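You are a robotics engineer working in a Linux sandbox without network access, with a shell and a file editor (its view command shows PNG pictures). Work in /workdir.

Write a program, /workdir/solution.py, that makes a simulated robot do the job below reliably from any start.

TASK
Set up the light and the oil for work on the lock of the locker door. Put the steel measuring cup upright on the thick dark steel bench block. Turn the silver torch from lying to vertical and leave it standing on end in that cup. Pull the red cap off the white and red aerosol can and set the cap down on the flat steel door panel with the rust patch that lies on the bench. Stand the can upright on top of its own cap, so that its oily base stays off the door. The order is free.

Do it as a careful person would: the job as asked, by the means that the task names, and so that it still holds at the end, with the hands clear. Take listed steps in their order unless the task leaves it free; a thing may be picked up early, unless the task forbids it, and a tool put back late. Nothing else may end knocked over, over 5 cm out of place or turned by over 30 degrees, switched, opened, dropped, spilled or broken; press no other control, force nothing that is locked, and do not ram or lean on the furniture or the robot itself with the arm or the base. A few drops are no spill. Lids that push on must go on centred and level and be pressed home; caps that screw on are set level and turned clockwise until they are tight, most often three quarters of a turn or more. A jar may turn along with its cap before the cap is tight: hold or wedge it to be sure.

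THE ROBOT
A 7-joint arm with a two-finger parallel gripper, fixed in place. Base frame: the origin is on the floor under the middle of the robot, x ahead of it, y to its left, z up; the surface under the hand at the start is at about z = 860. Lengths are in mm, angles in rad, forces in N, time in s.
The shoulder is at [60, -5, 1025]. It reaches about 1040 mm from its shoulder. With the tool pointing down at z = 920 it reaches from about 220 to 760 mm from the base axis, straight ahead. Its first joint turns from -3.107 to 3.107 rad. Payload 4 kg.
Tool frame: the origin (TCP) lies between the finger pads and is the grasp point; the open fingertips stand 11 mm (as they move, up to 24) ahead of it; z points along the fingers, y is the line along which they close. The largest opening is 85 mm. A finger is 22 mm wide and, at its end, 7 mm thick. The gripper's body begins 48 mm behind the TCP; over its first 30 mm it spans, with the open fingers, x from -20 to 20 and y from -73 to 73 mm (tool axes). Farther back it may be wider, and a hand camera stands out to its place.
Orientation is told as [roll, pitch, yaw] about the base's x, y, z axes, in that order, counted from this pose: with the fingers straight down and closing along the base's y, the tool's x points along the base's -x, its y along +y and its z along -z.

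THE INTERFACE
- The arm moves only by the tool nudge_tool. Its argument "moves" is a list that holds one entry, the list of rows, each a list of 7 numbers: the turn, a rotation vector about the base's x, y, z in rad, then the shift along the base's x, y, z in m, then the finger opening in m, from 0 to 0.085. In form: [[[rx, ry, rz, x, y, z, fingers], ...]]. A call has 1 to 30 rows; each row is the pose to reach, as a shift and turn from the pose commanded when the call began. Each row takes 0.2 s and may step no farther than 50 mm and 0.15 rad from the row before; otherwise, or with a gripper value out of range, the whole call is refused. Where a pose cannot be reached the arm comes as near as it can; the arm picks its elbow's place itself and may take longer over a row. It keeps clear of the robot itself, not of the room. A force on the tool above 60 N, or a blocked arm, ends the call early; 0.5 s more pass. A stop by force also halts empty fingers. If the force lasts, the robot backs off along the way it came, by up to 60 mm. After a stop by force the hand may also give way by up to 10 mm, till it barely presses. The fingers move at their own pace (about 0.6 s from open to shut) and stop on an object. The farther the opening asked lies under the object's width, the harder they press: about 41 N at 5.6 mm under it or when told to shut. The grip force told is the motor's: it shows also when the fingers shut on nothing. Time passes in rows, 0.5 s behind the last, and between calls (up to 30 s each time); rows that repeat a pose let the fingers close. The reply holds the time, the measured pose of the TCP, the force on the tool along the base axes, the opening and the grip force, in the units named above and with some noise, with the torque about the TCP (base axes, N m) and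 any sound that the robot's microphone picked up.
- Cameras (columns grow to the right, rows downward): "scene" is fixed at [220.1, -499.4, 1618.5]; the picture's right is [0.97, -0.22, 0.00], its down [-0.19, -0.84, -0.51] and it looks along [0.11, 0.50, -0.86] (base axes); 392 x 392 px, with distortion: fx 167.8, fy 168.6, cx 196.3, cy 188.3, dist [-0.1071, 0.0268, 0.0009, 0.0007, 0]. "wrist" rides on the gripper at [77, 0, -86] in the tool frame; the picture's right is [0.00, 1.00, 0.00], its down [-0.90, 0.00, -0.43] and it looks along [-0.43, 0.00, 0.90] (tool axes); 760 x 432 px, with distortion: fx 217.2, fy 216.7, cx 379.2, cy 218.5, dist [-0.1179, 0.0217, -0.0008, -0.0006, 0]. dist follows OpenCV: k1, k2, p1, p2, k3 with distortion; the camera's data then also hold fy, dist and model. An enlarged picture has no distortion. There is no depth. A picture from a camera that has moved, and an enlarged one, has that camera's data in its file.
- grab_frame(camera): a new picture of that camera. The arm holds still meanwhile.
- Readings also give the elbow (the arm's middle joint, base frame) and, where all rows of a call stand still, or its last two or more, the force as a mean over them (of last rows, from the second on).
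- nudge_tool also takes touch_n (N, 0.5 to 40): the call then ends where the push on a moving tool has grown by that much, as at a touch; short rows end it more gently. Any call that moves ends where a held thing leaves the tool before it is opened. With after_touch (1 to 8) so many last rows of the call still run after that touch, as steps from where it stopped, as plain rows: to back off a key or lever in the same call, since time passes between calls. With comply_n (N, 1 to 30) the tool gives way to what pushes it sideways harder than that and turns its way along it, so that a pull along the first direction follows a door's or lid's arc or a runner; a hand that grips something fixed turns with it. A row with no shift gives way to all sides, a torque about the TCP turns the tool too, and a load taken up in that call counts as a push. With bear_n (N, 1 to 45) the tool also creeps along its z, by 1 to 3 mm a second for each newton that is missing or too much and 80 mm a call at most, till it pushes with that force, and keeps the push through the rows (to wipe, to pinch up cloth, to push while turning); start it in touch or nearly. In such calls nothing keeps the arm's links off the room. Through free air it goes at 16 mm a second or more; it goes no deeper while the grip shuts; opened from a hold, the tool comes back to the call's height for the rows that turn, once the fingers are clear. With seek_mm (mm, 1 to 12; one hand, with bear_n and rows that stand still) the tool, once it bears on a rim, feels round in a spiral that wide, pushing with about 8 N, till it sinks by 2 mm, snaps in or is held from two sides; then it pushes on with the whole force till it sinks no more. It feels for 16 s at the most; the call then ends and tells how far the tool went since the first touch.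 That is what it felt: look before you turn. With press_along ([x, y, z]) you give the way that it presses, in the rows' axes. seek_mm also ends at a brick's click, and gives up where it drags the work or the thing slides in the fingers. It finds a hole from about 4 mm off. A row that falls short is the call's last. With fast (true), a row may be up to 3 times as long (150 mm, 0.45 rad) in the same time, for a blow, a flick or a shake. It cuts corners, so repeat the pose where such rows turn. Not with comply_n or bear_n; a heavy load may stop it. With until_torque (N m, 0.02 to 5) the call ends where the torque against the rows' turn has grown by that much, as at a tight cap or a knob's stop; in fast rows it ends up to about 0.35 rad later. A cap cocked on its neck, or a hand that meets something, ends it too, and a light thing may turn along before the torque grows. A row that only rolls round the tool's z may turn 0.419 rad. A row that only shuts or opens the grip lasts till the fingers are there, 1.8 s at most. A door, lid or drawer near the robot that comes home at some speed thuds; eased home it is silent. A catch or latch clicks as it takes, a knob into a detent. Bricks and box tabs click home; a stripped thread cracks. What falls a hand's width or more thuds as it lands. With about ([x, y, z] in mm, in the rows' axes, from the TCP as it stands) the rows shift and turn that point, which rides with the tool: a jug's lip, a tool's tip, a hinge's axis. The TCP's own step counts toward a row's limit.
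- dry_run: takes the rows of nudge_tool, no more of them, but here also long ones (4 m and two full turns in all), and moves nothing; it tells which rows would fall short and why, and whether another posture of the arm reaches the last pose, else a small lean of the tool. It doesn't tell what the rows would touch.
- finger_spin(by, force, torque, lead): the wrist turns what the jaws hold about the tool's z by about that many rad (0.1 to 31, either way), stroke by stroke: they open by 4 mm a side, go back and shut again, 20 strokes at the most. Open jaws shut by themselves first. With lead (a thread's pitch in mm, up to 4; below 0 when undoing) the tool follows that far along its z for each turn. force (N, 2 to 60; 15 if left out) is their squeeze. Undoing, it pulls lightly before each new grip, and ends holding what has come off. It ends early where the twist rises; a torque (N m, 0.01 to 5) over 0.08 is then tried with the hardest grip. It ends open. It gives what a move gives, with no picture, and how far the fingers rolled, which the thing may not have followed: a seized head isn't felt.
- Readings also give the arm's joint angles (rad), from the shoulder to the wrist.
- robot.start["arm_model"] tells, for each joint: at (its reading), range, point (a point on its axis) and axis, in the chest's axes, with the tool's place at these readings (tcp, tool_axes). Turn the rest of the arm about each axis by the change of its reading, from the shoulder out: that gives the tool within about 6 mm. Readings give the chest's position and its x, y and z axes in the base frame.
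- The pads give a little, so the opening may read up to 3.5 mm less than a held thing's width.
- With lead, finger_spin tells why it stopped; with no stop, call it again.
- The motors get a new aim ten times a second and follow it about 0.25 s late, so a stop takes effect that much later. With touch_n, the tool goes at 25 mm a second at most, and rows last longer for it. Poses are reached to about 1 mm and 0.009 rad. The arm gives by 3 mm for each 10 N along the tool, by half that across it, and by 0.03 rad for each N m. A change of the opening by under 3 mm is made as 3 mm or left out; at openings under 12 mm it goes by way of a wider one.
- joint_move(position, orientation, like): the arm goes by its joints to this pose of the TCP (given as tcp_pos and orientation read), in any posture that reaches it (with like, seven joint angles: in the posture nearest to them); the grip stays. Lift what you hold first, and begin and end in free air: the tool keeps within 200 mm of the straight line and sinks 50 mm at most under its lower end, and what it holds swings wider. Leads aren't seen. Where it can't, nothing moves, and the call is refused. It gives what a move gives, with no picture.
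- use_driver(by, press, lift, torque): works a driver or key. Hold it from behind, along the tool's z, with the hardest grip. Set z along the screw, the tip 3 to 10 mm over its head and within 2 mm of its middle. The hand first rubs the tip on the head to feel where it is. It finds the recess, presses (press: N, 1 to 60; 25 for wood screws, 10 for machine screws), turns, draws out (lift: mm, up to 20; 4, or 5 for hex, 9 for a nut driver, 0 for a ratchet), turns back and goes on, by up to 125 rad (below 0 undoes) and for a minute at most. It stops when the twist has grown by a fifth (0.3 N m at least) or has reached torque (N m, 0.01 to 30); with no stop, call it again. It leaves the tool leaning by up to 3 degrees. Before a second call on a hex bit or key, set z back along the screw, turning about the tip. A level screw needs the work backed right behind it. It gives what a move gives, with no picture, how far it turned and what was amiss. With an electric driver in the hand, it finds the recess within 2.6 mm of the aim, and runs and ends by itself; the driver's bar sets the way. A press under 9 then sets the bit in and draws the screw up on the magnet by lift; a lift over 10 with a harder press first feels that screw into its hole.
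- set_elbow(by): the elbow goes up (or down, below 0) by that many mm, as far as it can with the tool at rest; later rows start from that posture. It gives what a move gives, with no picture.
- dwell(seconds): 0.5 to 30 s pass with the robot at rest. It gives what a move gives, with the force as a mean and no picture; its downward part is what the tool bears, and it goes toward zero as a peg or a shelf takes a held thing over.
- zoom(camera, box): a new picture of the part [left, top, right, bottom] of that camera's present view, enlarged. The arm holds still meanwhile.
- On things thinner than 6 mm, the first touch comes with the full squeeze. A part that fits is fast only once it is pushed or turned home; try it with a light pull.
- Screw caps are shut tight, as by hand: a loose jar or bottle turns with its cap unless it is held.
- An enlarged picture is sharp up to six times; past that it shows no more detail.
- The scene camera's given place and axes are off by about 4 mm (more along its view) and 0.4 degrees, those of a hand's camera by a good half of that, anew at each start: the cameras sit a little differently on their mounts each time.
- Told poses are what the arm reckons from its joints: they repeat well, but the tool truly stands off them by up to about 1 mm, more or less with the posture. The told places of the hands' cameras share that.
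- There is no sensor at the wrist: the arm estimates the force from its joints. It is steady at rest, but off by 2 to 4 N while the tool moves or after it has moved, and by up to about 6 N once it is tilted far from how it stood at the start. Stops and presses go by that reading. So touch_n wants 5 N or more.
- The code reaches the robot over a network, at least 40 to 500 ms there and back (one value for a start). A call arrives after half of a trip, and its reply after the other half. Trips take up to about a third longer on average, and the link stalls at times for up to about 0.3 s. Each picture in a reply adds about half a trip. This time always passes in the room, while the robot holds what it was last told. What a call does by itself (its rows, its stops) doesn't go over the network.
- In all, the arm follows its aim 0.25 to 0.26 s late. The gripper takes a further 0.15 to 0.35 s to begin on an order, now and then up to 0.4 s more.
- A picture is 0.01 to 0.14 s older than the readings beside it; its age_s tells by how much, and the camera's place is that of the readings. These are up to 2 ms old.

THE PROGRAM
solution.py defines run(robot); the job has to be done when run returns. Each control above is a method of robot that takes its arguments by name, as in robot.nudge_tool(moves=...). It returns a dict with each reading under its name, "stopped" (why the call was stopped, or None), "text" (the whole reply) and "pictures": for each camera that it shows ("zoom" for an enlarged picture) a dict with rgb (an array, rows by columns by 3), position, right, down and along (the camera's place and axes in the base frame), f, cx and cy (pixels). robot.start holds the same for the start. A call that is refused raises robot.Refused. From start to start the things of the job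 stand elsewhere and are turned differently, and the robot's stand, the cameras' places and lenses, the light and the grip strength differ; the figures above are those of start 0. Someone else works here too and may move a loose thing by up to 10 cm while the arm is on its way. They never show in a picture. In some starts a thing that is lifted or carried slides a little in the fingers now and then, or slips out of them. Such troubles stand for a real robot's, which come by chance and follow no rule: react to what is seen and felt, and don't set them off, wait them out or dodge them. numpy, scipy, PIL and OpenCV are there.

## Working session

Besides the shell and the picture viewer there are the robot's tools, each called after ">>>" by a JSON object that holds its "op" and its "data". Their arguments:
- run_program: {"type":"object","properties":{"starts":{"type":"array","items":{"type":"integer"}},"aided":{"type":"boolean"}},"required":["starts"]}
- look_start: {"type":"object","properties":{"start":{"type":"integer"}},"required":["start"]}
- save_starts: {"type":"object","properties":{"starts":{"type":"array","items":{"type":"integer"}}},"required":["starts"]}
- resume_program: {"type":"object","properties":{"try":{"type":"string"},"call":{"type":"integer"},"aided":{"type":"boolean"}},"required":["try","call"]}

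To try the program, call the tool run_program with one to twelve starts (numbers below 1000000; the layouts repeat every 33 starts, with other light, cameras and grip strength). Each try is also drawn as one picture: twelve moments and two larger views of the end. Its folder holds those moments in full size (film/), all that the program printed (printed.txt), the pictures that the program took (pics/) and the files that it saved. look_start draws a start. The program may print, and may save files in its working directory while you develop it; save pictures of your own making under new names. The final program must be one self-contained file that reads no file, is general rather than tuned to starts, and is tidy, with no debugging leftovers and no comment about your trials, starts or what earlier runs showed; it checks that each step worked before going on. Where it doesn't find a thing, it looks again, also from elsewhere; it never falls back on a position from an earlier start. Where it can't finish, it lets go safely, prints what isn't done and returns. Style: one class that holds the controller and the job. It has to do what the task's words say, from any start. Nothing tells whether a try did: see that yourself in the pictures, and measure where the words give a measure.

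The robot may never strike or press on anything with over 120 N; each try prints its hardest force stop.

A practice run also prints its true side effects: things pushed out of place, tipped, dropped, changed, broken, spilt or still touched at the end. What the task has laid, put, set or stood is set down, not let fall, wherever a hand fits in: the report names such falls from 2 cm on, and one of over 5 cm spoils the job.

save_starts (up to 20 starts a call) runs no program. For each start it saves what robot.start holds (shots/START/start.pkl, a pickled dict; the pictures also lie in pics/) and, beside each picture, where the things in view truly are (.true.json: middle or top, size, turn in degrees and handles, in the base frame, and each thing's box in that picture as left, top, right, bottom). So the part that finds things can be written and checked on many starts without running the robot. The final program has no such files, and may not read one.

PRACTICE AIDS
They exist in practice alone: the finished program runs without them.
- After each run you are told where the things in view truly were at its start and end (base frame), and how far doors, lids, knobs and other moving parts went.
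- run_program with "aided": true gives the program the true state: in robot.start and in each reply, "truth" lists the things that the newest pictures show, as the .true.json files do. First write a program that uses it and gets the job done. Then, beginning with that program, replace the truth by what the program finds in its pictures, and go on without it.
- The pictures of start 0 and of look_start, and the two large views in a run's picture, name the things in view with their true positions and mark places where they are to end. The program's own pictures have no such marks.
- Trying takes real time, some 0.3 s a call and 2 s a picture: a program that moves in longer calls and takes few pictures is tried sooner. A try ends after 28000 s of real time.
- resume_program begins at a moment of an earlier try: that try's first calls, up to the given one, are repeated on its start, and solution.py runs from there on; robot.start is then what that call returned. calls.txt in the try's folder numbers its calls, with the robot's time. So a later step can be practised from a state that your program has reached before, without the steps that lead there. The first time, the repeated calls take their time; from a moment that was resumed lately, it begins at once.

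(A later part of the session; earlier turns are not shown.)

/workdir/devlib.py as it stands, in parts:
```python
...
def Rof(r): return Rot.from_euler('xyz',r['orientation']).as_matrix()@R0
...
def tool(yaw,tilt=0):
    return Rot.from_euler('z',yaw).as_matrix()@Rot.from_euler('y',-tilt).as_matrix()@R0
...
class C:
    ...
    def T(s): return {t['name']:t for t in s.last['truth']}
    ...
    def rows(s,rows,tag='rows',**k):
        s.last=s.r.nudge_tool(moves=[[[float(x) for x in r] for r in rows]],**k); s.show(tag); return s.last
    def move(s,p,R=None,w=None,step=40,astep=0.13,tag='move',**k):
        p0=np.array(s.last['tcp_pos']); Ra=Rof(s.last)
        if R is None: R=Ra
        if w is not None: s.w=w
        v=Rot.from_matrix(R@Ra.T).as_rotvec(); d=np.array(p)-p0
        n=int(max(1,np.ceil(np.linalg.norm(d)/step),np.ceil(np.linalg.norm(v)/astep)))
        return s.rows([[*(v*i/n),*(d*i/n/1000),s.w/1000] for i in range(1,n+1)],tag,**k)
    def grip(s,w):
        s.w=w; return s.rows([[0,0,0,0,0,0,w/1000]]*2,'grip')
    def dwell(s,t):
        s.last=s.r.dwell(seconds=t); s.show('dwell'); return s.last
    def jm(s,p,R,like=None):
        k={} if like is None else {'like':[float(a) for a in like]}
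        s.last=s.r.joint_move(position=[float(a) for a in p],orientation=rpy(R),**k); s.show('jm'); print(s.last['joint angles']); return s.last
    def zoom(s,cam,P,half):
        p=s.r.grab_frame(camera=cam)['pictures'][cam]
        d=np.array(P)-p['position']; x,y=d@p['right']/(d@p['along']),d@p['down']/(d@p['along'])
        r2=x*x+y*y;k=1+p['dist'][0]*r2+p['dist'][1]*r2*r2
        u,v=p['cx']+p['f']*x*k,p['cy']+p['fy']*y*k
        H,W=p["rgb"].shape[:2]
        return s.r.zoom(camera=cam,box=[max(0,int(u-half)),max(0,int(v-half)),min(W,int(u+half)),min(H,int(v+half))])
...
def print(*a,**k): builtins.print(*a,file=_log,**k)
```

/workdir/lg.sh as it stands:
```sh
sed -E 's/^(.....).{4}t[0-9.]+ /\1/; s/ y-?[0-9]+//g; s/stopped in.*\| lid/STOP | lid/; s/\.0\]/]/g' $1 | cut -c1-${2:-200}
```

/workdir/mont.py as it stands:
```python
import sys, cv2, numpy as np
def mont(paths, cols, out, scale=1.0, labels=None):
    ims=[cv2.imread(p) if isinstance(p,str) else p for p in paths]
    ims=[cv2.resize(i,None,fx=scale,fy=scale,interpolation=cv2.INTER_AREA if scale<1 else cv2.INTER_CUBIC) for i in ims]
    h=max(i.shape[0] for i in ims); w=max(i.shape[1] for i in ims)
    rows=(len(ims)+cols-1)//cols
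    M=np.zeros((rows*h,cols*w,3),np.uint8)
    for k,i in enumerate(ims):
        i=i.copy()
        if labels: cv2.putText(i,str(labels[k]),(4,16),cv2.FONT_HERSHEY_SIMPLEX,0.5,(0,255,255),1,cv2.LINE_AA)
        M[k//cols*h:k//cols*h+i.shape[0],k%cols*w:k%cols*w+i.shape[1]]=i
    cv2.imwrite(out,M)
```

View /workdir/v/a.png

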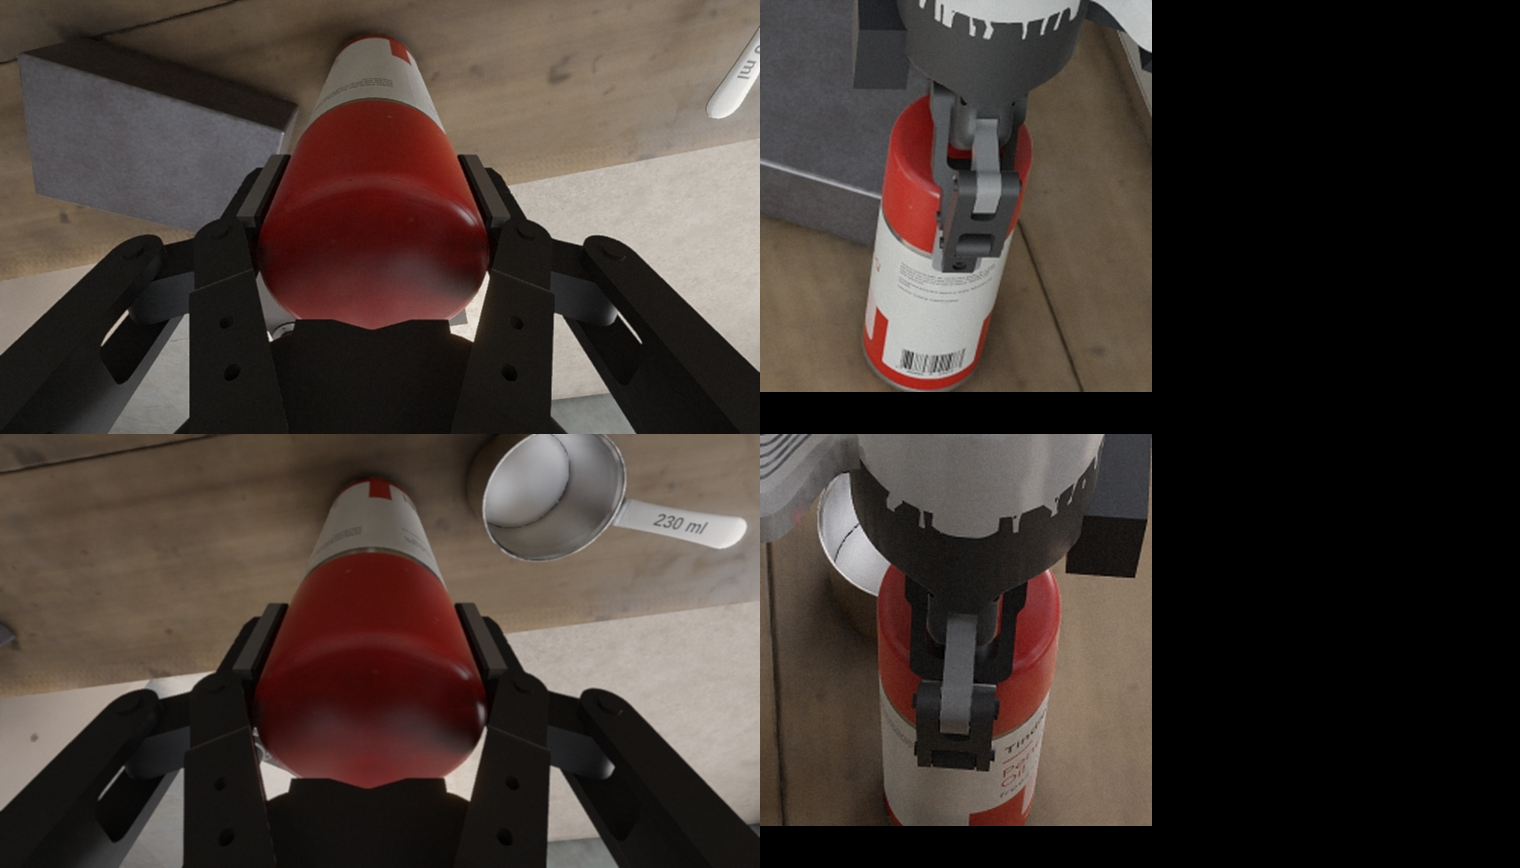

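```bash
cd /workdir; cat > solution.py <<'E'
import sys; sys.path.insert(0,'/workdir')
from devlib import *
def run(robot):
    c=C(robot)
    P=np.array(c.T()['lid']['centre'])
    az=np.arctan2(P[1],P[0]-60)
    R=tool(az+np.pi)
    c.jm([P[0],P[1],1150],R,like=[az,0.3,0,1.3,0,1.5,0])
    P=np.array(c.T()['lid']['centre'])
    c.move([P[0],P[1],1100],R)
    for z in (1007.6,1007,1006.4,1005.8,1005.2,1004.6,1004,1003.4):
        c.move([P[0],P[1],z],R,w=76)
        r=c.grip(0)
        c.grip(76)
        if 'pop' in r['text']: break
    c.move([P[0],P[1],1018],R)
    c.grip(0)
    c.rows([[0,0,0,0,0,0.003*i,0] for i in range(1,15)],tag='lift')
    c.dwell(1)
E
```

```text
(no output)
```

>>> {"op": "run_program", "data": {"starts": [1,3,5,6,8,10,11,12,13,14], "aided": true}}

```text
start 1: the program ran to its end; ended at 50 s after 30 calls; force stops 0; side effects: lubricant can/cap is still touched; picture: runs/010_start1/film.png
truly, at the start (base frame, mm): measuring cup middle [574.0, 85.0, 886.0], turned -159.0 degrees; steel bench block middle [227.0, 537.0, 885.0], turned -46.0 degrees; torch middle [751.0, -24.0, 882.0], turned 126.0 degrees; penetrating oil can middle [504.0, 237.0, 941.0], turned 72.0 degrees; locker box door panel middle [501.0, 539.0, 870.0], turned -47.0 degrees; lid middle [504.0, 237.0, 1013.0], turned 72.0 degrees
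truly, at the end (base frame, mm): measuring cup middle [574.0, 85.0, 886.0], turned -159.0 degrees; steel bench block middle [227.0, 537.0, 885.0], turned -46.0 degrees; torch middle [751.0, -24.0, 882.0], turned 126.0 degrees; penetrating oil can middle [504.0, 237.0, 983.0], turned 72.0 degrees; locker box door panel middle [501.0, 539.0, 870.0], turned -47.0 degrees; lid middle [504.0, 237.0, 1055.0], turned 72.0 degrees; spare locker key middle [597.0, 336.0, 862.0], turned 25.0 degrees; hinge screw middle [654.0, 285.0, 865.0], turned -25.0 degrees; hinge screw middle [680.0, 258.0, 865.0], turned 15.0 degrees; hinge screw middle [686.0, 313.0, 865.0], turned -105.0 degrees; screw tray middle [697.0, 272.0, 869.0], turned -45.0 degrees; hinge screw middle [711.0, 242.0, 865.0], turned -155.0 degrees; hinge screw middle [705.0, 287.0, 865.0], turned 55.0 degrees; hinge screw middle [739.0, 260.0, 865.0], turned 125.0 degrees; screwdriver middle [822.0, 178.0, 872.0], turned 35.0 degrees; locker box hinge middle [840.0, 409.0, 985.0], turned to 0.0 degrees (shut 0.0, open 95.0)
truly, parts that move: locker box hinge turns from 0 (shut) to 95 (open) degrees: 0 at the start, 0 to 0 on the way, 0 at the end; left bench drawer slides from 0 (shut) to 320 (open) mm: 0 at the start, 0 to 0 on the way, 0 at the end

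start 3: the program ran to its end; ended at 35 s after 18 calls; force stops 0; side effects: lubricant can/cap is still touched; picture: runs/010_start3/film.png
truly, at the start (base frame, mm): measuring cup middle [524.0, 108.0, 886.0], turned -147.0 degrees; steel bench block middle [153.0, 464.0, 885.0], turned 42.0 degrees; torch middle [649.0, -89.0, 882.0], turned 99.0 degrees; penetrating oil can middle [438.0, 223.0, 941.0], turned 25.0 degrees; locker box door panel middle [501.0, 539.0, 870.0], turned -47.0 degrees; lid middle [438.0, 223.0, 1013.0], turned 25.0 degrees
truly, at the end (base frame, mm): measuring cup middle [524.0, 108.0, 886.0], turned -147.0 degrees; steel bench block middle [153.0, 464.0, 885.0], turned 42.0 degrees; torch middle [649.0, -89.0, 882.0], turned 99.0 degrees; penetrating oil can middle [439.0, 223.0, 941.0], turned 25.0 degrees; locker box door panel middle [501.0, 539.0, 870.0], turned -47.0 degrees; lid middle [439.0, 223.0, 1056.0], turned 25.0 degrees; spare locker key middle [597.0, 336.0, 862.0], turned 25.0 degrees; hinge screw middle [654.0, 285.0, 865.0], turned -25.0 degrees; hinge screw middle [680.0, 258.0, 865.0], turned 15.0 degrees; hinge screw middle [686.0, 313.0, 865.0], turned -105.0 degrees; screw tray middle [697.0, 272.0, 869.0], turned -45.0 degrees; hinge screw middle [711.0, 242.0, 865.0], turned -155.0 degrees; hinge screw middle [705.0, 287.0, 865.0], turned 55.0 degrees; hinge screw middle [739.0, 260.0, 865.0], turned 125.0 degrees; screwdriver middle [822.0, 178.0, 872.0], turned 35.0 degrees; locker box hinge middle [840.0, 409.0, 985.0], turned to 0.0 degrees (shut 0.0, open 95.0)
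truly, parts that move: middle bench drawer slides from 0 (shut) to 320 (open) mm: 0 at the start, 0 to 0 on the way, 0 at the end; locker box door stop turns from -45 (shut) to 60 (open) degrees: 40 at the start, 40 to 40 on the way, 40 at the end; left bench drawer slides from 0 (shut) to 320 (open) mm: 0 at the start, 0 to 0 on the way, 0 at the end; locker box hinge turns from 0 (shut) to 95 (open) degrees: 0 at the start, 0 to 0 on the way, 0 at the end

start 5: the program ran to its end; ended at 42 s after 18 calls; force stops 0; side effects: lubricant can/cap is still touched; picture: runs/010_start5/film.png
truly, at the start (base frame, mm): measuring cup middle [499.0, 105.0, 886.0], turned -102.0 degrees; steel bench block middle [172.0, 493.0, 885.0], turned -104.0 degrees; torch middle [784.0, -166.0, 882.0], turned -58.0 degrees; penetrating oil can middle [416.0, 216.0, 941.0], turned 3.0 degrees; locker box door panel middle [466.0, 503.0, 870.0], turned -47.0 degrees; lid middle [416.0, 216.0, 1013.0], turned 3.0 degrees
truly, at the end (base frame, mm): measuring cup middle [499.0, 105.0, 886.0], turned -102.0 degrees; steel bench block middle [172.0, 493.0, 885.0], turned -104.0 degrees; torch middle [784.0, -166.0, 882.0], turned -58.0 degrees; penetrating oil can middle [416.0, 216.0, 941.0], turned 3.0 degrees; locker box door panel middle [466.0, 503.0, 870.0], turned -47.0 degrees; lid middle [416.0, 216.0, 1056.0], turned 4.0 degrees; spare locker key middle [562.0, 301.0, 862.0], turned 25.0 degrees; hinge screw middle [619.0, 249.0, 865.0], turned -25.0 degrees; hinge screw middle [644.0, 223.0, 865.0], turned 15.0 degrees; hinge screw middle [651.0, 278.0, 865.0], turned -105.0 degrees; screw tray middle [661.0, 237.0, 869.0], turned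 -45.0 degrees; hinge screw middle [669.0, 251.0, 865.0], turned 55.0 degrees; hinge screw middle [675.0, 207.0, 865.0], turned -155.0 degrees; hinge screw middle [704.0, 224.0, 865.0], turned 125.0 degrees; screwdriver middle [787.0, 142.0, 872.0], turned 35.0 degrees; locker box hinge middle [805.0, 374.0, 985.0], turned to 0.0 degrees (shut 0.0, open 95.0)
truly, parts that move: locker box door stop turns from -45 (shut) to 60 (open) degrees: 40 at the start, 40 to 40 on the way, 40 at the end; middle bench drawer slides from 0 (shut) to 320 (open) mm: 0 at the start, 0 to 0 on the way, 0 at the end; locker box hinge turns from 0 (shut) to 95 (open) degrees: 0 at the start, 0 to 0 on the way, 0 at the end; left bench drawer slides from 0 (shut) to 320 (open) mm: 0 at the start, 0 to 0 on the way, 0 at the end

start 6: the program ran to its end; ended at 42 s after 21 calls; force stops 0; side effects: lubricant can/cap is still touched; picture: runs/010_start6/film.png
truly, at the start (base frame, mm): measuring cup middle [486.0, 269.0, 886.0], turned -128.0 degrees; steel bench block middle [195.0, 495.0, 885.0], turned 180.0 degrees; torch middle [707.0, -17.0, 882.0], turned -143.0 degrees; penetrating oil can middle [316.0, 351.0, 941.0], turned 74.0 degrees; locker box door panel middle [466.0, 645.0, 870.0], turned -47.0 degrees; lid middle [316.0, 351.0, 1013.0], turned 74.0 degrees
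truly, at the end (base frame, mm): measuring cup middle [486.0, 269.0, 886.0], turned -128.0 degrees; steel bench block middle [195.0, 495.0, 885.0], turned 180.0 degrees; torch middle [707.0, -17.0, 882.0], turned -143.0 degrees; penetrating oil can middle [316.0, 352.0, 941.0], turned 74.0 degrees; locker box door panel middle [466.0, 645.0, 870.0], turned -47.0 degrees; lid middle [316.0, 352.0, 1056.0], turned 74.0 degrees; spare locker key middle [562.0, 442.0, 862.0], turned 25.0 degrees; hinge screw middle [619.0, 391.0, 865.0], turned -25.0 degrees; hinge screw middle [644.0, 365.0, 865.0], turned 15.0 degrees; hinge screw middle [651.0, 419.0, 865.0], turned -105.0 degrees; screw tray middle [661.0, 378.0, 869.0], turned -45.0 degrees; hinge screw middle [669.0, 393.0, 865.0], turned 55.0 degrees; hinge screw middle [675.0, 348.0, 865.0], turned -155.0 degrees; hinge screw middle [704.0, 366.0, 865.0], turned 125.0 degrees
truly, parts that move: left bench drawer slides from 0 (shut) to 320 (open) mm: 0 at the start, 0 to 0 on the way, 0 at the end

start 8: the program ran to its end; ended at 39 s after 21 calls; force stops 0; side effects: lubricant can/cap is still touched; picture: runs/010_start8/film.png
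truly, at the start (base frame, mm): measuring cup middle [486.0, -231.0, 886.0], turned 8.0 degrees; steel bench block middle [582.0, 323.0, 885.0], turned -112.0 degrees; torch middle [464.0, -513.0, 882.0], turned 114.0 degrees; penetrating oil can middle [446.0, -52.0, 941.0], turned 74.0 degrees; locker box door panel middle [785.0, 76.0, 870.0], turned -92.0 degrees; lid middle [446.0, -52.0, 1013.0], turned 74.0 degrees
truly, at the end (base frame, mm): measuring cup middle [486.0, -231.0, 886.0], turned 8.0 degrees; steel bench block middle [582.0, 323.0, 885.0], turned -112.0 degrees; torch middle [464.0, -513.0, 882.0], turned 114.0 degrees; penetrating oil can middle [446.0, -52.0, 941.0], turned 74.0 degrees; locker box door panel middle [785.0, 76.0, 870.0], turned -92.0 degrees; lid middle [445.0, -51.0, 1056.0], turned 73.0 degrees; spare locker key middle [710.0, -135.0, 862.0], turned -20.0 degrees; hinge screw middle [714.0, -211.0, 865.0], turned -70.0 degrees; hinge screw middle [713.0, -248.0, 865.0], turned -30.0 degrees; screw tray middle [735.0, -250.0, 869.0], turned -90.0 degrees
truly, parts that move: left bench drawer slides from 0 (shut) to 320 (open) mm: 0 at the start, 0 to 0 on the way, 0 at the end; middle bench drawer slides from 0 (shut) to 320 (open) mm: 0 at the start, 0 to 0 on the way, 0 at the end

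start 10: the program ran to its end; ended at 27 s after 12 calls; force stops 0; side effects: lubricant can/cap is still touched; picture: runs/010_start10/film.png
truly, at the start (base frame, mm): measuring cup middle [428.0, 110.0, 886.0], turned 57.0 degrees; steel bench block middle [270.0, 392.0, 885.0], turned -115.0 degrees; torch middle [534.0, 2.0, 882.0], turned 23.0 degrees; penetrating oil can middle [274.0, 192.0, 941.0], turned 31.0 degrees; locker box door panel middle [395.0, 574.0, 870.0], turned -47.0 degrees; lid middle [274.0, 192.0, 1013.0], turned 31.0 degrees
truly, at the end (base frame, mm): measuring cup middle [428.0, 110.0, 886.0], turned 57.0 degrees; steel bench block middle [270.0, 392.0, 885.0], turned -115.0 degrees; torch middle [534.0, 2.0, 882.0], turned 23.0 degrees; penetrating oil can middle [275.0, 192.0, 982.0], turned 31.0 degrees; locker box door panel middle [395.0, 574.0, 870.0], turned -47.0 degrees; lid middle [275.0, 192.0, 1054.0], turned 31.0 degrees; spare locker key middle [491.0, 371.0, 862.0], turned 25.0 degrees; screw tray middle [590.0, 308.0, 869.0], turned -45.0 degrees; screwdriver middle [716.0, 213.0, 872.0], turned 35.0 degrees
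truly, parts that move: middle bench drawer slides from 0 (shut) to 320 (open) mm: 0 at the start, 0 to 0 on the way, 0 at the end; left bench drawer slides from 0 (shut) to 320 (open) mm: 0 at the start, 0 to 0 on the way, 0 at the end

start 11: the program ran to its end; ended at 36 s after 18 calls; force stops 0; side effects: lubricant can/cap is still touched; picture: runs/010_start11/film.png
truly, at the start (base frame, mm): measuring cup middle [535.0, 195.0, 886.0], turned -138.0 degrees; steel bench block middle [199.0, 358.0, 885.0], turned 135.0 degrees; torch middle [695.0, -36.0, 882.0], turned 27.0 degrees; penetrating oil can middle [414.0, 214.0, 941.0], turned -110.0 degrees; locker box door panel middle [466.0, 574.0, 870.0], turned -47.0 degrees; lid middle [414.0, 214.0, 1013.0], turned -110.0 degrees; spare locker key middle [562.0, 371.0, 862.0], turned 25.0 degrees
truly, at the end (base frame, mm): measuring cup middle [535.0, 195.0, 886.0], turned -138.0 degrees; steel bench block middle [199.0, 358.0, 885.0], turned 135.0 degrees; torch middle [695.0, -36.0, 882.0], turned 27.0 degrees; penetrating oil can middle [414.0, 214.0, 941.0], turned -111.0 degrees; locker box door panel middle [466.0, 574.0, 870.0], turned -47.0 degrees; lid middle [415.0, 214.0, 1056.0], turned -111.0 degrees; spare locker key middle [562.0, 371.0, 862.0], turned 25.0 degrees; hinge screw middle [618.0, 320.0, 865.0], turned -25.0 degrees; hinge screw middle [644.0, 294.0, 865.0], turned 15.0 degrees; screw tray middle [661.0, 308.0, 869.0], turned -45.0 degrees; hinge screw middle [675.0, 278.0, 865.0], turned -155.0 degrees; hinge screw middle [651.0, 349.0, 865.0], turned -105.0 degrees; hinge screw middle [669.0, 322.0, 865.0], turned 55.0 degrees; middle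 bench drawer middle [580.0, 191.0, 728.0], slid to 0.0 (shut 0.0, open 320.0); screwdriver middle [787.0, 213.0, 872.0], turned 35.0 degrees; left bench drawer middle [290.0, 481.0, 728.0], slid to 0.0 (shut 0.0, open 320.0)
truly, parts that move: middle bench drawer slides from 0 (shut) to 320 (open) mm: 0 at the start, 0 to 0 on the way, 0 at the end; left bench drawer slides from 0 (shut) to 320 (open) mm: 0 at the start, 0 to 0 on the way, 0 at the end

start 12: the program ran to its end; ended at 32 s after 18 calls; force stops 0; side effects: lubricant can/cap is still touched; picture: runs/010_start12/film.png
truly, at the start (base frame, mm): measuring cup middle [530.0, 160.0, 886.0], turned -169.0 degrees; steel bench block middle [216.0, 506.0, 885.0], turned -36.0 degrees; torch middle [764.0, -111.0, 882.0], turned -177.0 degrees; penetrating oil can middle [366.0, 315.0, 941.0], turned 41.0 degrees; locker box door panel middle [466.0, 574.0, 870.0], turned -47.0 degrees; lid middle [366.0, 315.0, 1013.0], turned 41.0 degrees
truly, at the end (base frame, mm): measuring cup middle [530.0, 160.0, 886.0], turned -169.0 degrees; steel bench block middle [216.0, 506.0, 885.0], turned -36.0 degrees; torch middle [764.0, -111.0, 882.0], turned -177.0 degrees; penetrating oil can middle [366.0, 315.0, 941.0], turned 41.0 degrees; locker box door panel middle [466.0, 574.0, 870.0], turned -47.0 degrees; lid middle [366.0, 314.0, 1055.0], turned 41.0 degrees; spare locker key middle [562.0, 371.0, 862.0], turned 25.0 degrees; hinge screw middle [619.0, 320.0, 865.0], turned -25.0 degrees; hinge screw middle [644.0, 294.0, 865.0], turned 15.0 degrees; hinge screw middle [651.0, 348.0, 865.0], turned -105.0 degrees; screw tray middle [661.0, 308.0, 869.0],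 turned -45.0 degrees; hinge screw middle [669.0, 322.0, 865.0], turned 55.0 degrees; hinge screw middle [675.0, 278.0, 865.0], turned -155.0 degrees; left bench drawer middle [290.0, 481.0, 728.0], slid to 0.0 (shut 0.0, open 320.0); hinge screw middle [704.0, 295.0, 865.0], turned 125.0 degrees; locker box door lock barrel middle [362.0, 655.0, 870.0], turned to -0.0 degrees (shut 0.0, open 360.0)
truly, parts that move: locker box door stop turns from -45 (shut) to 60 (open) degrees: 40 at the start, 40 to 40 on the way, 40 at the end; left bench drawer slides from 0 (shut) to 320 (open) mm: 0 at the start, 0 to 0 on the way, 0 at the end; middle bench drawer slides from 0 (shut) to 320 (open) mm: 0 at the start, 0 to 0 on the way, 0 at the end; locker box door lock barrel turns from 0 (shut) to 360 (open) degrees: -0 at the start, -0 to -0 on the way, -0 at the end

start 13: the program ran to its end; ended at 32 s after 15 calls; force stops 0; side effects: lubricant can/cap is still touched; picture: runs/010_start13/film.png
truly, at the start (base frame, mm): measuring cup middle [562.0, 193.0, 886.0], turned -90.0 degrees; steel bench block middle [121.0, 568.0, 885.0], turned 86.0 degrees; torch middle [689.0, -37.0, 882.0], turned 53.0 degrees; penetrating oil can middle [378.0, 261.0, 941.0], turned 25.0 degrees; locker box door panel middle [466.0, 574.0, 870.0], turned -47.0 degrees; lid middle [378.0, 261.0, 1013.0], turned 25.0 degrees
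truly, at the end (base frame, mm): measuring cup middle [562.0, 193.0, 886.0], turned -90.0 degrees; steel bench block middle [121.0, 568.0, 885.0], turned 86.0 degrees; torch middle [689.0, -37.0, 882.0], turned 53.0 degrees; penetrating oil can middle [378.0, 262.0, 983.0], turned 25.0 degrees; locker box door panel middle [466.0, 574.0, 870.0], turned -47.0 degrees; lid middle [378.0, 261.0, 1054.0], turned 25.0 degrees; spare locker key middle [562.0, 371.0, 862.0], turned 25.0 degrees; hinge screw middle [618.0, 320.0, 865.0], turned -25.0 degrees; hinge screw middle [644.0, 294.0, 865.0], turned 15.0 degrees; hinge screw middle [651.0, 349.0, 865.0], turned -105.0 degrees; screw tray middle [661.0, 308.0, 869.0], turned -45.0 degrees; hinge screw middle [675.0, 278.0, 865.0], turned -155.0 degrees; hinge screw middle [669.0, 322.0, 865.0], turned 55.0 degrees; hinge screw middle [704.0, 295.0, 865.0], turned 125.0 degrees; screwdriver middle [787.0, 213.0, 872.0], turned 35.0 degrees; locker box door lock barrel middle [361.0, 655.0, 870.0], turned to -0.0 degrees (shut 0.0, open 360.0)
truly, parts that move: middle bench drawer slides from 0 (shut) to 320 (open) mm: 0 at the start, 0 to 0 on the way, 0 at the end; left bench drawer slides from 0 (shut) to 320 (open) mm: 0 at the start, 0 to 0 on the way, 0 at the end; locker box door stop turns from -45 (shut) to 60 (open) degrees: 40 at the start, 40 to 40 on the way, 40 at the end; locker box door lock barrel turns from 0 (shut) to 360 (open) degrees: -0 at the start, -0 to -0 on the way, -0 at the end

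start 14: the program ran to its end; ended at 24 s after 12 calls; force stops 0; side effects: lubricant can/cap is still touched; picture: runs/010_start14/film.png
truly, at the start (base frame, mm): measuring cup middle [593.0, 157.0, 886.0], turned -57.0 degrees; steel bench block middle [269.0, 327.0, 885.0], turned -124.0 degrees; torch middle [798.0, -141.0, 882.0], turned 123.0 degrees; penetrating oil can middle [344.0, 204.0, 941.0], turned -23.0 degrees; locker box door panel middle [466.0, 574.0, 870.0], turned -47.0 degrees; lid middle [344.0, 204.0, 1013.0], turned -23.0 degrees
truly, at the end (base frame, mm): measuring cup middle [593.0, 157.0, 886.0], turned -57.0 degrees; steel bench block middle [269.0, 327.0, 885.0], turned -124.0 degrees; torch middle [798.0, -141.0, 882.0], turned 123.0 degrees; penetrating oil can middle [344.0, 204.0, 983.0], turned -23.0 degrees; locker box door panel middle [466.0, 574.0, 870.0], turned -47.0 degrees; lid middle [343.0, 204.0, 1054.0], turned -22.0 degrees; spare locker key middle [562.0, 371.0, 862.0], turned 25.0 degrees; screw tray middle [661.0, 308.0, 869.0], turned -45.0 degrees; screwdriver middle [787.0, 213.0, 872.0], turned 35.0 degrees
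truly, parts that move: left bench drawer slides from 0 (shut) to 320 (open) mm: 0 at the start, 0 to 0 on the way, 0 at the end
```

```bash
cd /workdir; cat > wsum.py <<'E'
import sys,re,glob,numpy as np
for d in sorted(glob.glob(f'runs/{sys.argv[1]}_*'),key=lambda x:int(x.split('start')[1])):
    L=open(d+'/log.txt').read().split('\n')
    out=[]
    for a,b in zip(L,L[1:]):
        if a.startswith('move') and b.startswith('grip'):
            z=lambda l: eval(re.search(r'(\[.*?\])',l).group(1))[2]-1000
            out.append('%.1f>%.1f%s'%(z(a),z(b),''.join(re.findall('heard: (.*)',b)))); G=re.search(r' w (\S+ \S+)',b).group(1)
    end=[l for l in L if l.startswith('dwell')][-1]
    print(d[9:],G,' '.join(out),re.findall(r'\d+(?=\] y)',end),[h for l in L for h in re.findall('heard: (.*)',l)])
E
python3 wsum.py 010
```

```text
start1 66.0 20.2 7.4>7.7 6.2>7.2 5.7>6.1 6.1>5.9 5.1>5.3 4.7>6.0 3.5>3.7 3.6>3.9 18.0>18.2 ['1055', '983'] []
start3 65.7 28.5 7.7>8.2 7.1>7.2 6.6>6.7 5.9>7.0pop 17.7>18.2 ['1056', '941'] ['pop']
start5 65.5 33.2 8.2>8.3 6.2>6.5 6.6>6.9 5.3>6.9pop 18.0>18.0 ['1056', '941'] ['pop']
start6 65.9 28.5 8.3>8.7 6.3>6.8 5.9>6.2 5.2>6.3 4.5>6.2pop 17.8>17.8 ['1056', '941'] ['pop']
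start8 65.2 27.8 7.3>7.8 6.6>6.8 6.8>7.0 4.8>5.5 5.6>5.9pop 18.1>18.5 ['1056', '941'] ['pop']
start10 64.8 40.8 7.8>8.6 6.4>6.7pop 17.9>17.9 ['1054', '982'] ['pop', 'snap']
start11 65.5 31.2 7.4>7.9 6.9>7.2 6.2>6.5 5.7>6.8pop 17.4>17.9 ['1056', '941'] ['pop']
start12 65.6 22.6 7.2>7.3 7.2>7.3 6.2>6.6 6.2>7.4pop 18.4>18.7 ['1055', '941'] ['pop']
start13 65.2 34.8 7.2>7.9 6.5>7.1 6.1>6.5pop 17.8>17.9 ['1054', '983'] ['pop', 'snap']
start14 64.8 40.5 7.7>7.9 6.5>6.9pop 18.2>18.1 ['1054', '983'] ['pop', 'snap']
```

```bash
cd /workdir; cat > solution.py <<'E'
import sys; sys.path.insert(0,'/workdir')
from devlib import *
def run(robot):
    c=C(robot)
    P=np.array([504,237,1013.])
    R=Rof(c.last); ax=R[:,0]
    def popped(): return 'pop' in c.last['text']
    def attempt(z,press,ang):
        c.move([P[0],P[1],z],R,w=76); c.grip(0)
        if popped(): return True
        c.rows([[0,0,0,0,0,-press*i/3000,0] for i in (1,2,3)],tag='press')
        if popped(): return True
        for a in (ang/2,ang/2,-ang,-ang/2,-ang/2,ang):
            c.rows([[*(ax*a*i/3),0,0,0,0] for i in (1,2,3)],tag='rock')
            if popped(): return True
        c.rows([[0,0,0,0,0,press*i/3000,0] for i in (1,2,3)],tag='ease')
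        if popped(): return True
        c.grip(76)
    for z,press,ang in ((1006.3,2,0.06),(1006.3,5,0.1),(1007,8,0.14)):
        if attempt(z,press,ang): break
    c.rows([[0,0,0,0,0,0.003*i,0] for i in range(1,15)],tag='lift')
    c.dwell(1)
E
```

```text
(no output)
```

>>> {"op": "resume_program", "data": {"try": "010_start1", "call": 2, "aided": true}}

```text
start 1: the program ran to its end; ended at 22 s after 9 calls; force stops 0; side effects: lubricant can/cap is still touched; picture: runs/011_start1/film.png
truly, at the start (base frame, mm): measuring cup middle [574.0, 85.0, 886.0], turned -159.0 degrees; steel bench block middle [227.0, 537.0, 885.0], turned -46.0 degrees; torch middle [751.0, -24.0, 882.0], turned 126.0 degrees; penetrating oil can middle [504.0, 237.0, 941.0], turned 72.0 degrees; locker box door panel middle [501.0, 539.0, 870.0], turned -47.0 degrees; lid middle [504.0, 237.0, 1013.0], turned 72.0 degrees
truly, at the end (base frame, mm): measuring cup middle [574.0, 85.0, 886.0], turned -159.0 degrees; steel bench block middle [227.0, 537.0, 885.0], turned -46.0 degrees; torch middle [751.0, -24.0, 882.0], turned 126.0 degrees; penetrating oil can middle [505.0, 235.0, 941.0], turned 72.0 degrees; locker box door panel middle [501.0, 539.0, 870.0], turned -47.0 degrees; lid middle [504.0, 237.0, 1053.0], turned 72.0 degrees; spare locker key middle [597.0, 336.0, 862.0], turned 25.0 degrees; hinge screw middle [654.0, 285.0, 865.0], turned -25.0 degrees; hinge screw middle [680.0, 258.0, 865.0], turned 15.0 degrees; hinge screw middle [686.0, 313.0, 865.0], turned -105.0 degrees; screw tray middle [697.0, 272.0, 869.0], turned -45.0 degrees; hinge screw middle [711.0, 242.0, 865.0], turned -155.0 degrees; hinge screw middle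 [705.0, 287.0, 865.0], turned 55.0 degrees; hinge screw middle [739.0, 260.0, 865.0], turned 125.0 degrees; screwdriver middle [822.0, 178.0, 872.0], turned 35.0 degrees; locker box hinge middle [840.0, 409.0, 985.0], turned to 0.0 degrees (shut 0.0, open 95.0)
truly, parts that move: locker box hinge turns from 0 (shut) to 95 (open) degrees: 0 at the start, 0 to 0 on the way, 0 at the end; left bench drawer slides from 0 (shut) to 320 (open) mm: 0 at the start, 0 to 0 on the way, 0 at the end
```

```bash
cd /workdir; ./lg.sh $(ls -d runs/011*)/log.txt 170 | grep -v "w 7[56]"
```

```text
grip [504.1, 236.8, 1005.8] [0.005, -0.004, -2.65] F [-0.2, -0.2, 0.6] M [-0.17, 0.14, 0.12] w 66.0 20.8  | lid [504, 237, 1013] t0 | pen [504, 237, 941] t0
press[504.0, 237.1, 1005.8] [0.007, -0.002, -2.649] F [-0.8, -0.4, 4.3] M [-0.22, 0.15, 0.11] w 66.0 21.0  | lid [504, 237, 1013] t0 | pen [504, 237, 941] t0
rock [505.4, 234.8, 1006.7] [-0.012, -0.004, -2.653] F [-1.1, -1.7, 4.9] M [-0.37, -0.39, 0.09] w 66.0 21.0  | lid [506, 234, 1013] t1 | pen [505, 236, 941] t1
rock [505.3, 234.7, 1006.4] [-0.035, 0.0, -2.657] F [0.3, -1.7, 4.8] M [-0.5, -0.17, 0.06] w 66.0 20.5  | lid [505, 234, 1014] t1 | pen [505, 236, 942] t1
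rock [503.8, 237.7, 1005.5] [-0.007, 0.002, -2.649] F [-0.8, 1.0, 3.8] M [0.07, 0.23, 0.09] w 66.0 20.9  | lid [504, 238, 1013] t0 | pen [504, 238, 941] t0
rock [505.3, 236.2, 1006.9] [0.03, 0.002, -2.649] F [-0.7, -1.2, 7.1] M [0.01, 0.14, 0.13] w 66.0 20.3  | lid [505, 236, 1014] t2 | pen [505, 235, 941] t0 heard: pop
lift [504.0, 236.4, 1046.2] [0.033, 0.0, -2.648] F [-0.1, 0.3, 0.6] M [-0.01, -0.02, 0.06] w 66.0 20.4  | lid [504, 237, 1053] t2 | pen [505, 235, 941] t0
dwell[504.0, 236.5, 1046.1] [0.033, 0.0, -2.648] F [-0.3, 0.4, 0.6] M [-0.03, -0.04, 0.06] w 66.0 20.4  | lid [504, 237, 1053] t2 | pen [505, 235, 941] t0
```

```bash
cd /workdir; cat > solution.py <<'E'
import sys; sys.path.insert(0,'/workdir')
from devlib import *
def run(robot):
    c=C(robot); c.watch=[]
    T=c.T()
    def like(P): return [np.arctan2(P[1],P[0]-60),0.3,0,1.3,0,1.5,0]
    def az(P): return np.arctan2(P[1],P[0]-60)
    def lookfrom(P,yaw,tilt,dist,half):
        R=tool(yaw+np.pi,-tilt); al=R@np.array([-0.43,0,0.903])
        p=np.array(P)-al*dist-R@np.array([77,0,-86])
        try: c.jm([p[0],p[1],1150],R,like=like(p))
        except robot.Refused as e: print(e); return
        c.move(p,R); c.zoom('wrist',P,half); c.move([p[0],p[1],1150],R)
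    P=np.array(T['torch']['centre']); y=np.radians(T['torch']['yaw'])
    lookfrom(P,y+np.pi/2,0.44,260,60)
    lookfrom(P,y,1.25,300,50)
    P=np.array(T['measuring cup']['centre']); y=np.radians(T['measuring cup']['yaw'])
    P=P-43.5*np.array([np.cos(y),np.sin(y),0])
    lookfrom(P,y-np.pi/2,0.44,260,75)
    lookfrom(P,y-np.pi/2,1.5,300,60)
    P=np.array(T['locker box door panel']['centre'])
    lookfrom(P,az(P),0.8,380,110)
    R=tool(az(P)+np.pi)
    p=P*[0.93,0.93,1]
    c.move([p[0],p[1],1000],R,w=0); c.move([p[0],p[1],915],R); c.move([p[0],p[1],880],R,step=2,touch_n=6)
    c.move([p[0],p[1],1100],R,w=85)
    sc=robot.start['pictures']['scene']
    p=sc['position']+sc['along']*0+np.array([250,-250,-450])
    v=p-sc['position']; 
    p=np.array([480,200,1200.]); v=p-sc['position']; v/=np.linalg.norm(v)
    z=np.array([1,0,-0.6]); z-=v*(z@v); z/=np.linalg.norm(z)
    for y in (v,np.cross(z,v)):
        x=np.cross(y,z)
        if x[2]<0 : x,y=-x,-y
        R=np.c_[x,y,z]
        c.jm(p,R,like=like(p)); c.zoom('scene',p-z*80,62)
        print('handview',c.last['tcp_pos'],c.last['orientation'])
E
```

```text
(no output)
```

>>> {"op": "run_program", "data": {"starts": [10], "aided": true}}

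```text
start 10: the program ran to its end; ended at 53 s after 27 calls; force stops 0; side effects: none; picture: runs/012_start10/film.png
truly, at the start (base frame, mm): measuring cup middle [428.0, 110.0, 886.0], turned 57.0 degrees; steel bench block middle [270.0, 392.0, 885.0], turned -115.0 degrees; torch middle [534.0, 2.0, 882.0], turned 23.0 degrees; penetrating oil can middle [274.0, 192.0, 941.0], turned 31.0 degrees; locker box door panel middle [395.0, 574.0, 870.0], turned -47.0 degrees; lid middle [274.0, 192.0, 1013.0], turned 31.0 degrees
truly, at the end (base frame, mm): measuring cup middle [428.0, 110.0, 886.0], turned 57.0 degrees; steel bench block middle [270.0, 392.0, 885.0], turned -115.0 degrees; torch middle [534.0, 2.0, 882.0], turned 23.0 degrees; penetrating oil can middle [274.0, 192.0, 941.0], turned 31.0 degrees; locker box door panel middle [395.0, 574.0, 870.0], turned -47.0 degrees; lid middle [274.0, 192.0, 1013.0], turned 31.0 degrees; hinge screw middle [574.0, 294.0, 865.0], turned 15.0 degrees; hinge screw middle [548.0, 320.0, 865.0], turned -25.0 degrees; hinge screw middle [605.0, 278.0, 865.0], turned -155.0 degrees; screw tray middle [590.0, 308.0, 869.0], turned -45.0 degrees; spare locker key middle [491.0, 371.0, 862.0], turned 25.0 degrees; screwdriver middle [716.0, 213.0, 872.0], turned 35.0 degrees; locker box hinge middle [734.0, 444.0, 985.0], turned to 0.0 degrees (shut 0.0, open 95.0); right fixing tab middle [801.0, 504.0, 1125.0], turned to 50.0 degrees (shut 0.0, open 60.0)
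truly, parts that move: middle bench drawer slides from 0 (shut) to 320 (open) mm: 0 at the start, 0 to 0 on the way, 0 at the end; right bench drawer slides from 0 (shut) to 320 (open) mm: 0 at the start, 0 to 0 on the way, 0 at the end; locker box door stop turns from -45 (shut) to 60 (open) degrees: 40 at the start, 40 to 40 on the way, 40 at the end; left fixing tab turns from 0 (shut) to 60 (open) degrees: 50 at the start, 50 to 50 on the way, 50 at the end; locker box hinge turns from 0 (shut) to 95 (open) degrees: 0 at the start, 0 to 0 on the way, 0 at the end; left bench drawer slides from 0 (shut) to 320 (open) mm: 0 at the start, 0 to 0 on the way, 0 at the end; locker box door lock barrel turns from 0 (shut) to 360 (open) degrees: -0 at the start, -0 to -0 on the way, 0 at the end; right fixing tab turns from 0 (shut) to 60 (open) degrees: 50 at the start, 50 to 50 on the way, 50 at the end
```

```bash
cd /workdir; ./lg.sh $(ls -d runs/012*)/log.txt 220 | tail -12; ls runs/012*/pics/*zoom.png; python3 -c "
from mont import *
import glob
L=sorted(glob.glob(f'runs/012_start10/pics/*zoom.png'))
mont(L[:5]+[np.hstack([cv2.imread(l)[:,6:386] for l in L[5:7]])],2,'v/a.png',1)
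"
```

```text
move [332.0, 466.8, 1111.5] [-0.005, 0.808, -2.103] F [-2.1, -0.2, -2.5] M [0.22, -0.42, -0.23] w 85.3 0.0 
move [332.6, 466.6, 1150.5] [0.003, 0.794, -2.096] F [-0.9, 1.2, -2.1] M [0.0, -0.17, -0.26] w 85.3 0.2 
move [367.9, 534.3, 1001.2] [0.0, 0.003, -2.098] F [-0.2, -1.1, 0.3] M [0.19, -0.11, -0.03] w 0.0 33.5 
move [367.3, 533.6, 912.7] [0.0, -0.002, -2.099] F [0.5, -0.5, 0.2] M [0.1, -0.14, 0] w 0.0 32.9 
move [366.7, 533.2, 903.9] [0.0, -0.002, -2.099] F [0.5, -0.9, 0.7] M [0.09, 0.02, 0.07] w 0.0 31.2 stopped in row 8: the force on the tool changed by as much as was asked; the commanded pose now lies on the row's line, 
move [367.8, 534.3, 1100] [-0.004, 0.005, -2.099] F [0.4, -0.6, -0.4] M [0.04, -0.1, -0.03] w 84.8 0.1 
jm   [479.6, 199.9, 1199.5] [-1.358, 0.871, 2.372] F [-3.8, 2.4, -3.4] M [0.38, -0.46, -0.68] w 84.8 0.0 
[1.473, -0.454, 0.967, 2.443, 0.061, -0.447, -0.367]
handview [479.6, 199.9, 1199.5] [-1.358, 0.871, 2.372]
jm   [479.7, 200.0, 1199.9] [1.399, 0.681, -1.046] F [-3.8, 2.9, -3.7] M [0.38, -0.48, -0.82] w 84.8 0.1 
[1.534, -0.489, 0.979, 2.445, -0.077, -0.459, 1.353]
handview [479.7, 200.0, 1199.9] [1.399, 0.681, -1.046]
runs/012_start10/pics/005_zoom.png
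runs/012_start10/pics/011_zoom.png
runs/012_start10/pics/019_zoom.png
runs/012_start10/pics/029_zoom.png
runs/012_start10/pics/033_zoom.pngTraceback (most recent call last):
  File "<string>", line 5, in <module>
    mont(L[:5]+[np.hstack([cv2.imread(l)[:,6:386] for l in L[5:7]])],2,'v/a.png',1)
                ~~~~~~~~~^^^^^^^^^^^^^^^^^^^^^^^^^^^^^^^^^^^^^^^^^^
    return _nx.concatenate(arrs, 1, dtype=dtype, casting=casting)
           ~~~~~~~~~~~~~~~^^^^^^^^^^^^^^^^^^^^^^^^^^^^^^^^^^^^^^^
ValueError: need at least one array to concatenate
```

View /workdir/v/a.png

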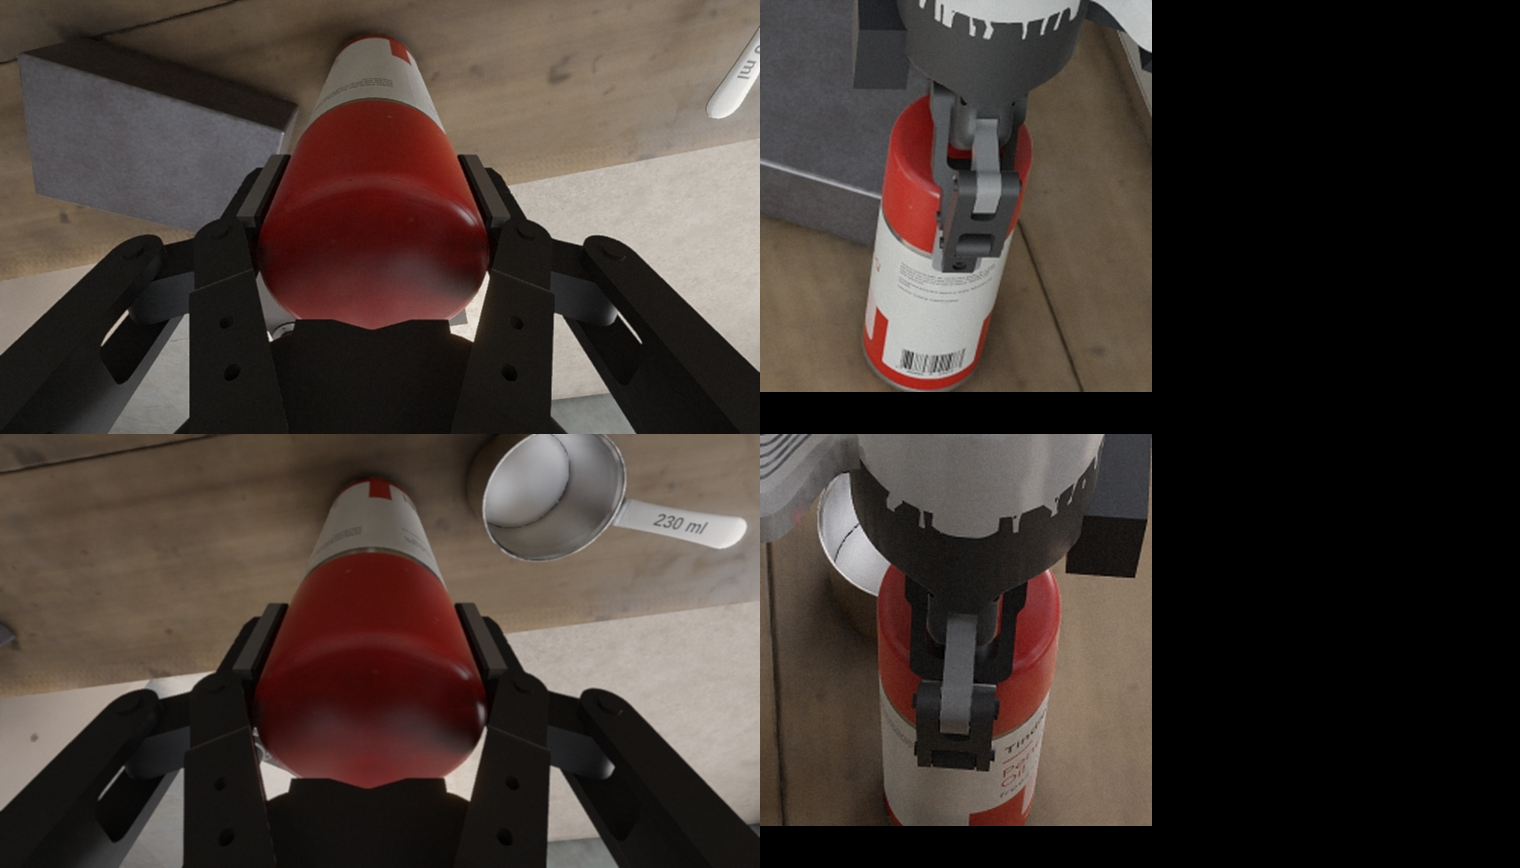

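```bash
cd /workdir; grep -v "^move\|^jm\|^\[" runs/012_start10/log.txt | cut -c1-200; grep "stopped" runs/012_start10/log.txt | cut -c150-500; python3 -c "
from mont import *
import glob
L=sorted(glob.glob(f'runs/012_start10/pics/*zoom.png'))
mont(L[:3]+[np.hstack([cv2.imread(l)[:,6:386] for l in L[3:5]])],2,'v/c.png',1)
"
```

```text
it found no way there; nothing moved
it found no way there; nothing moved
handview [479.6, 199.9, 1199.5] [-1.358, 0.871, 2.372]
handview [479.7, 200.0, 1199.9] [1.399, 0.681, -1.046]
 changed by as much as was asked; the commanded pose now lies on the row's line, as far along as the tool got stopped in row 8: the force on the tool changed by as much as was asked; the commanded pose now lies on the row's line, as far along as the tool got
```

View /workdir/v/c.png

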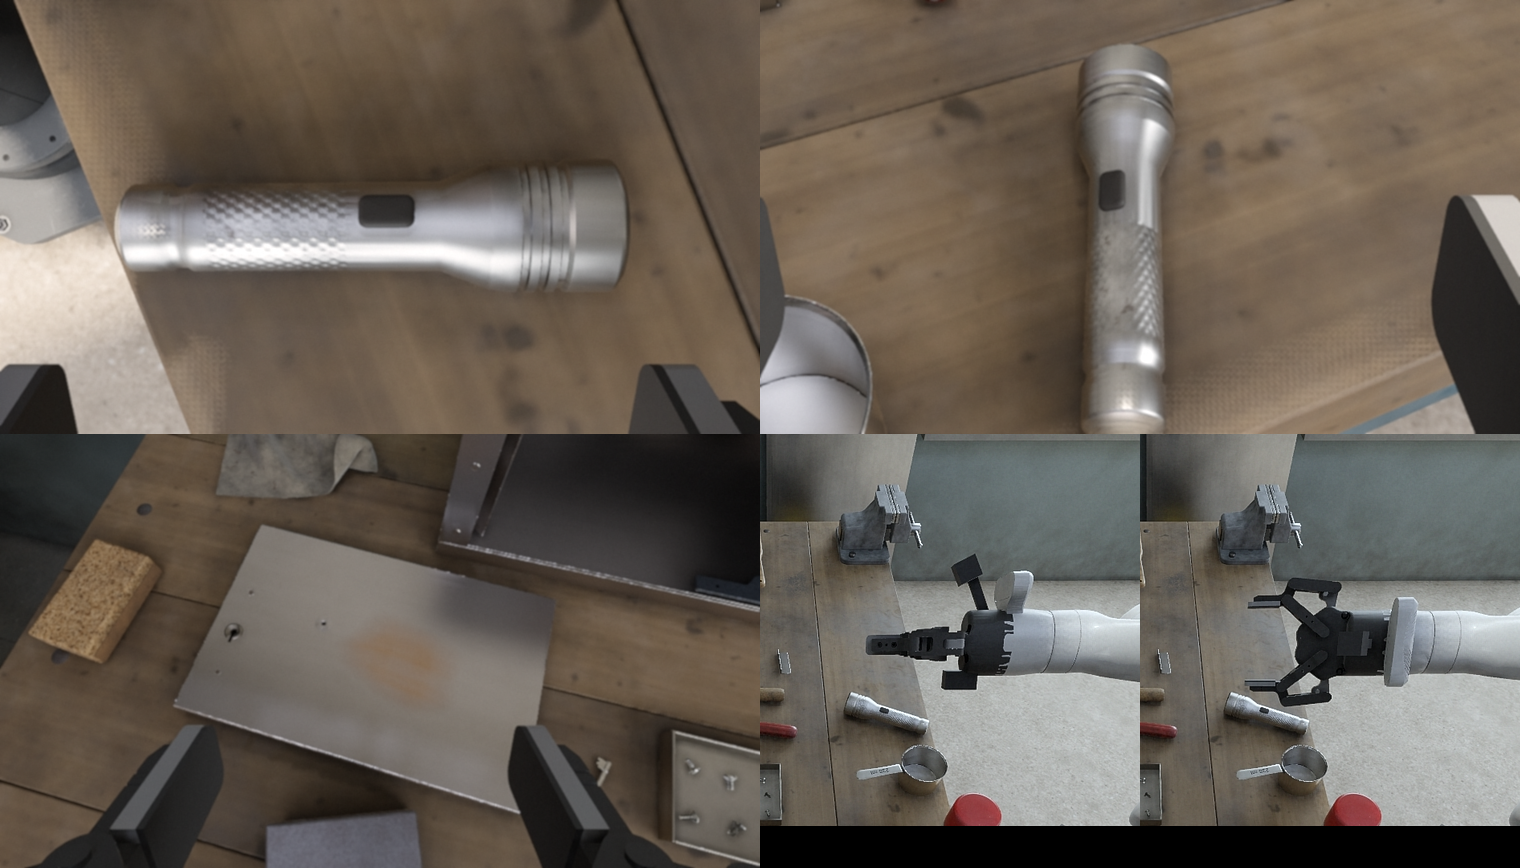

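```bash
cd /workdir; cat > solution.py <<'E'
import sys; sys.path.insert(0,'/workdir')
from devlib import *
def run(robot):
    c=C(robot); c.watch=[]
    T=c.T()
    def az(P): return np.arctan2(P[1],P[0]-60)
    P=np.array(T['measuring cup']['centre']); y=np.radians(T['measuring cup']['yaw'])
    P=P-43.5*np.array([np.cos(y),np.sin(y),0])
    a=az(P)
    c.jm([P[0],P[1],1150],tool(a+np.pi),like=[a,0.3,0,1.3,0,1.5,0])
    c.move([P[0],P[1],1000],tool(a+np.pi)); c.zoom('wrist',P,75)
    c.zoom('scene',P,22)
    c.move([P[0],P[1],1000],w=0); c.move([P[0],P[1],905]); c.move([P[0],P[1],875],step=2,touch_n=6)
    c.move([P[0],P[1],1150],w=85)
    c.move([400,100,1300],tool(0.9+np.pi,-1.7)); print(c.last['joint angles']); robot.grab_frame(camera='wrist')
    c.move([330,200,1350],tool(1.9+np.pi,-1.9)); print(c.last['joint angles']); robot.grab_frame(camera='wrist')
E
```

```text
(no output)
```

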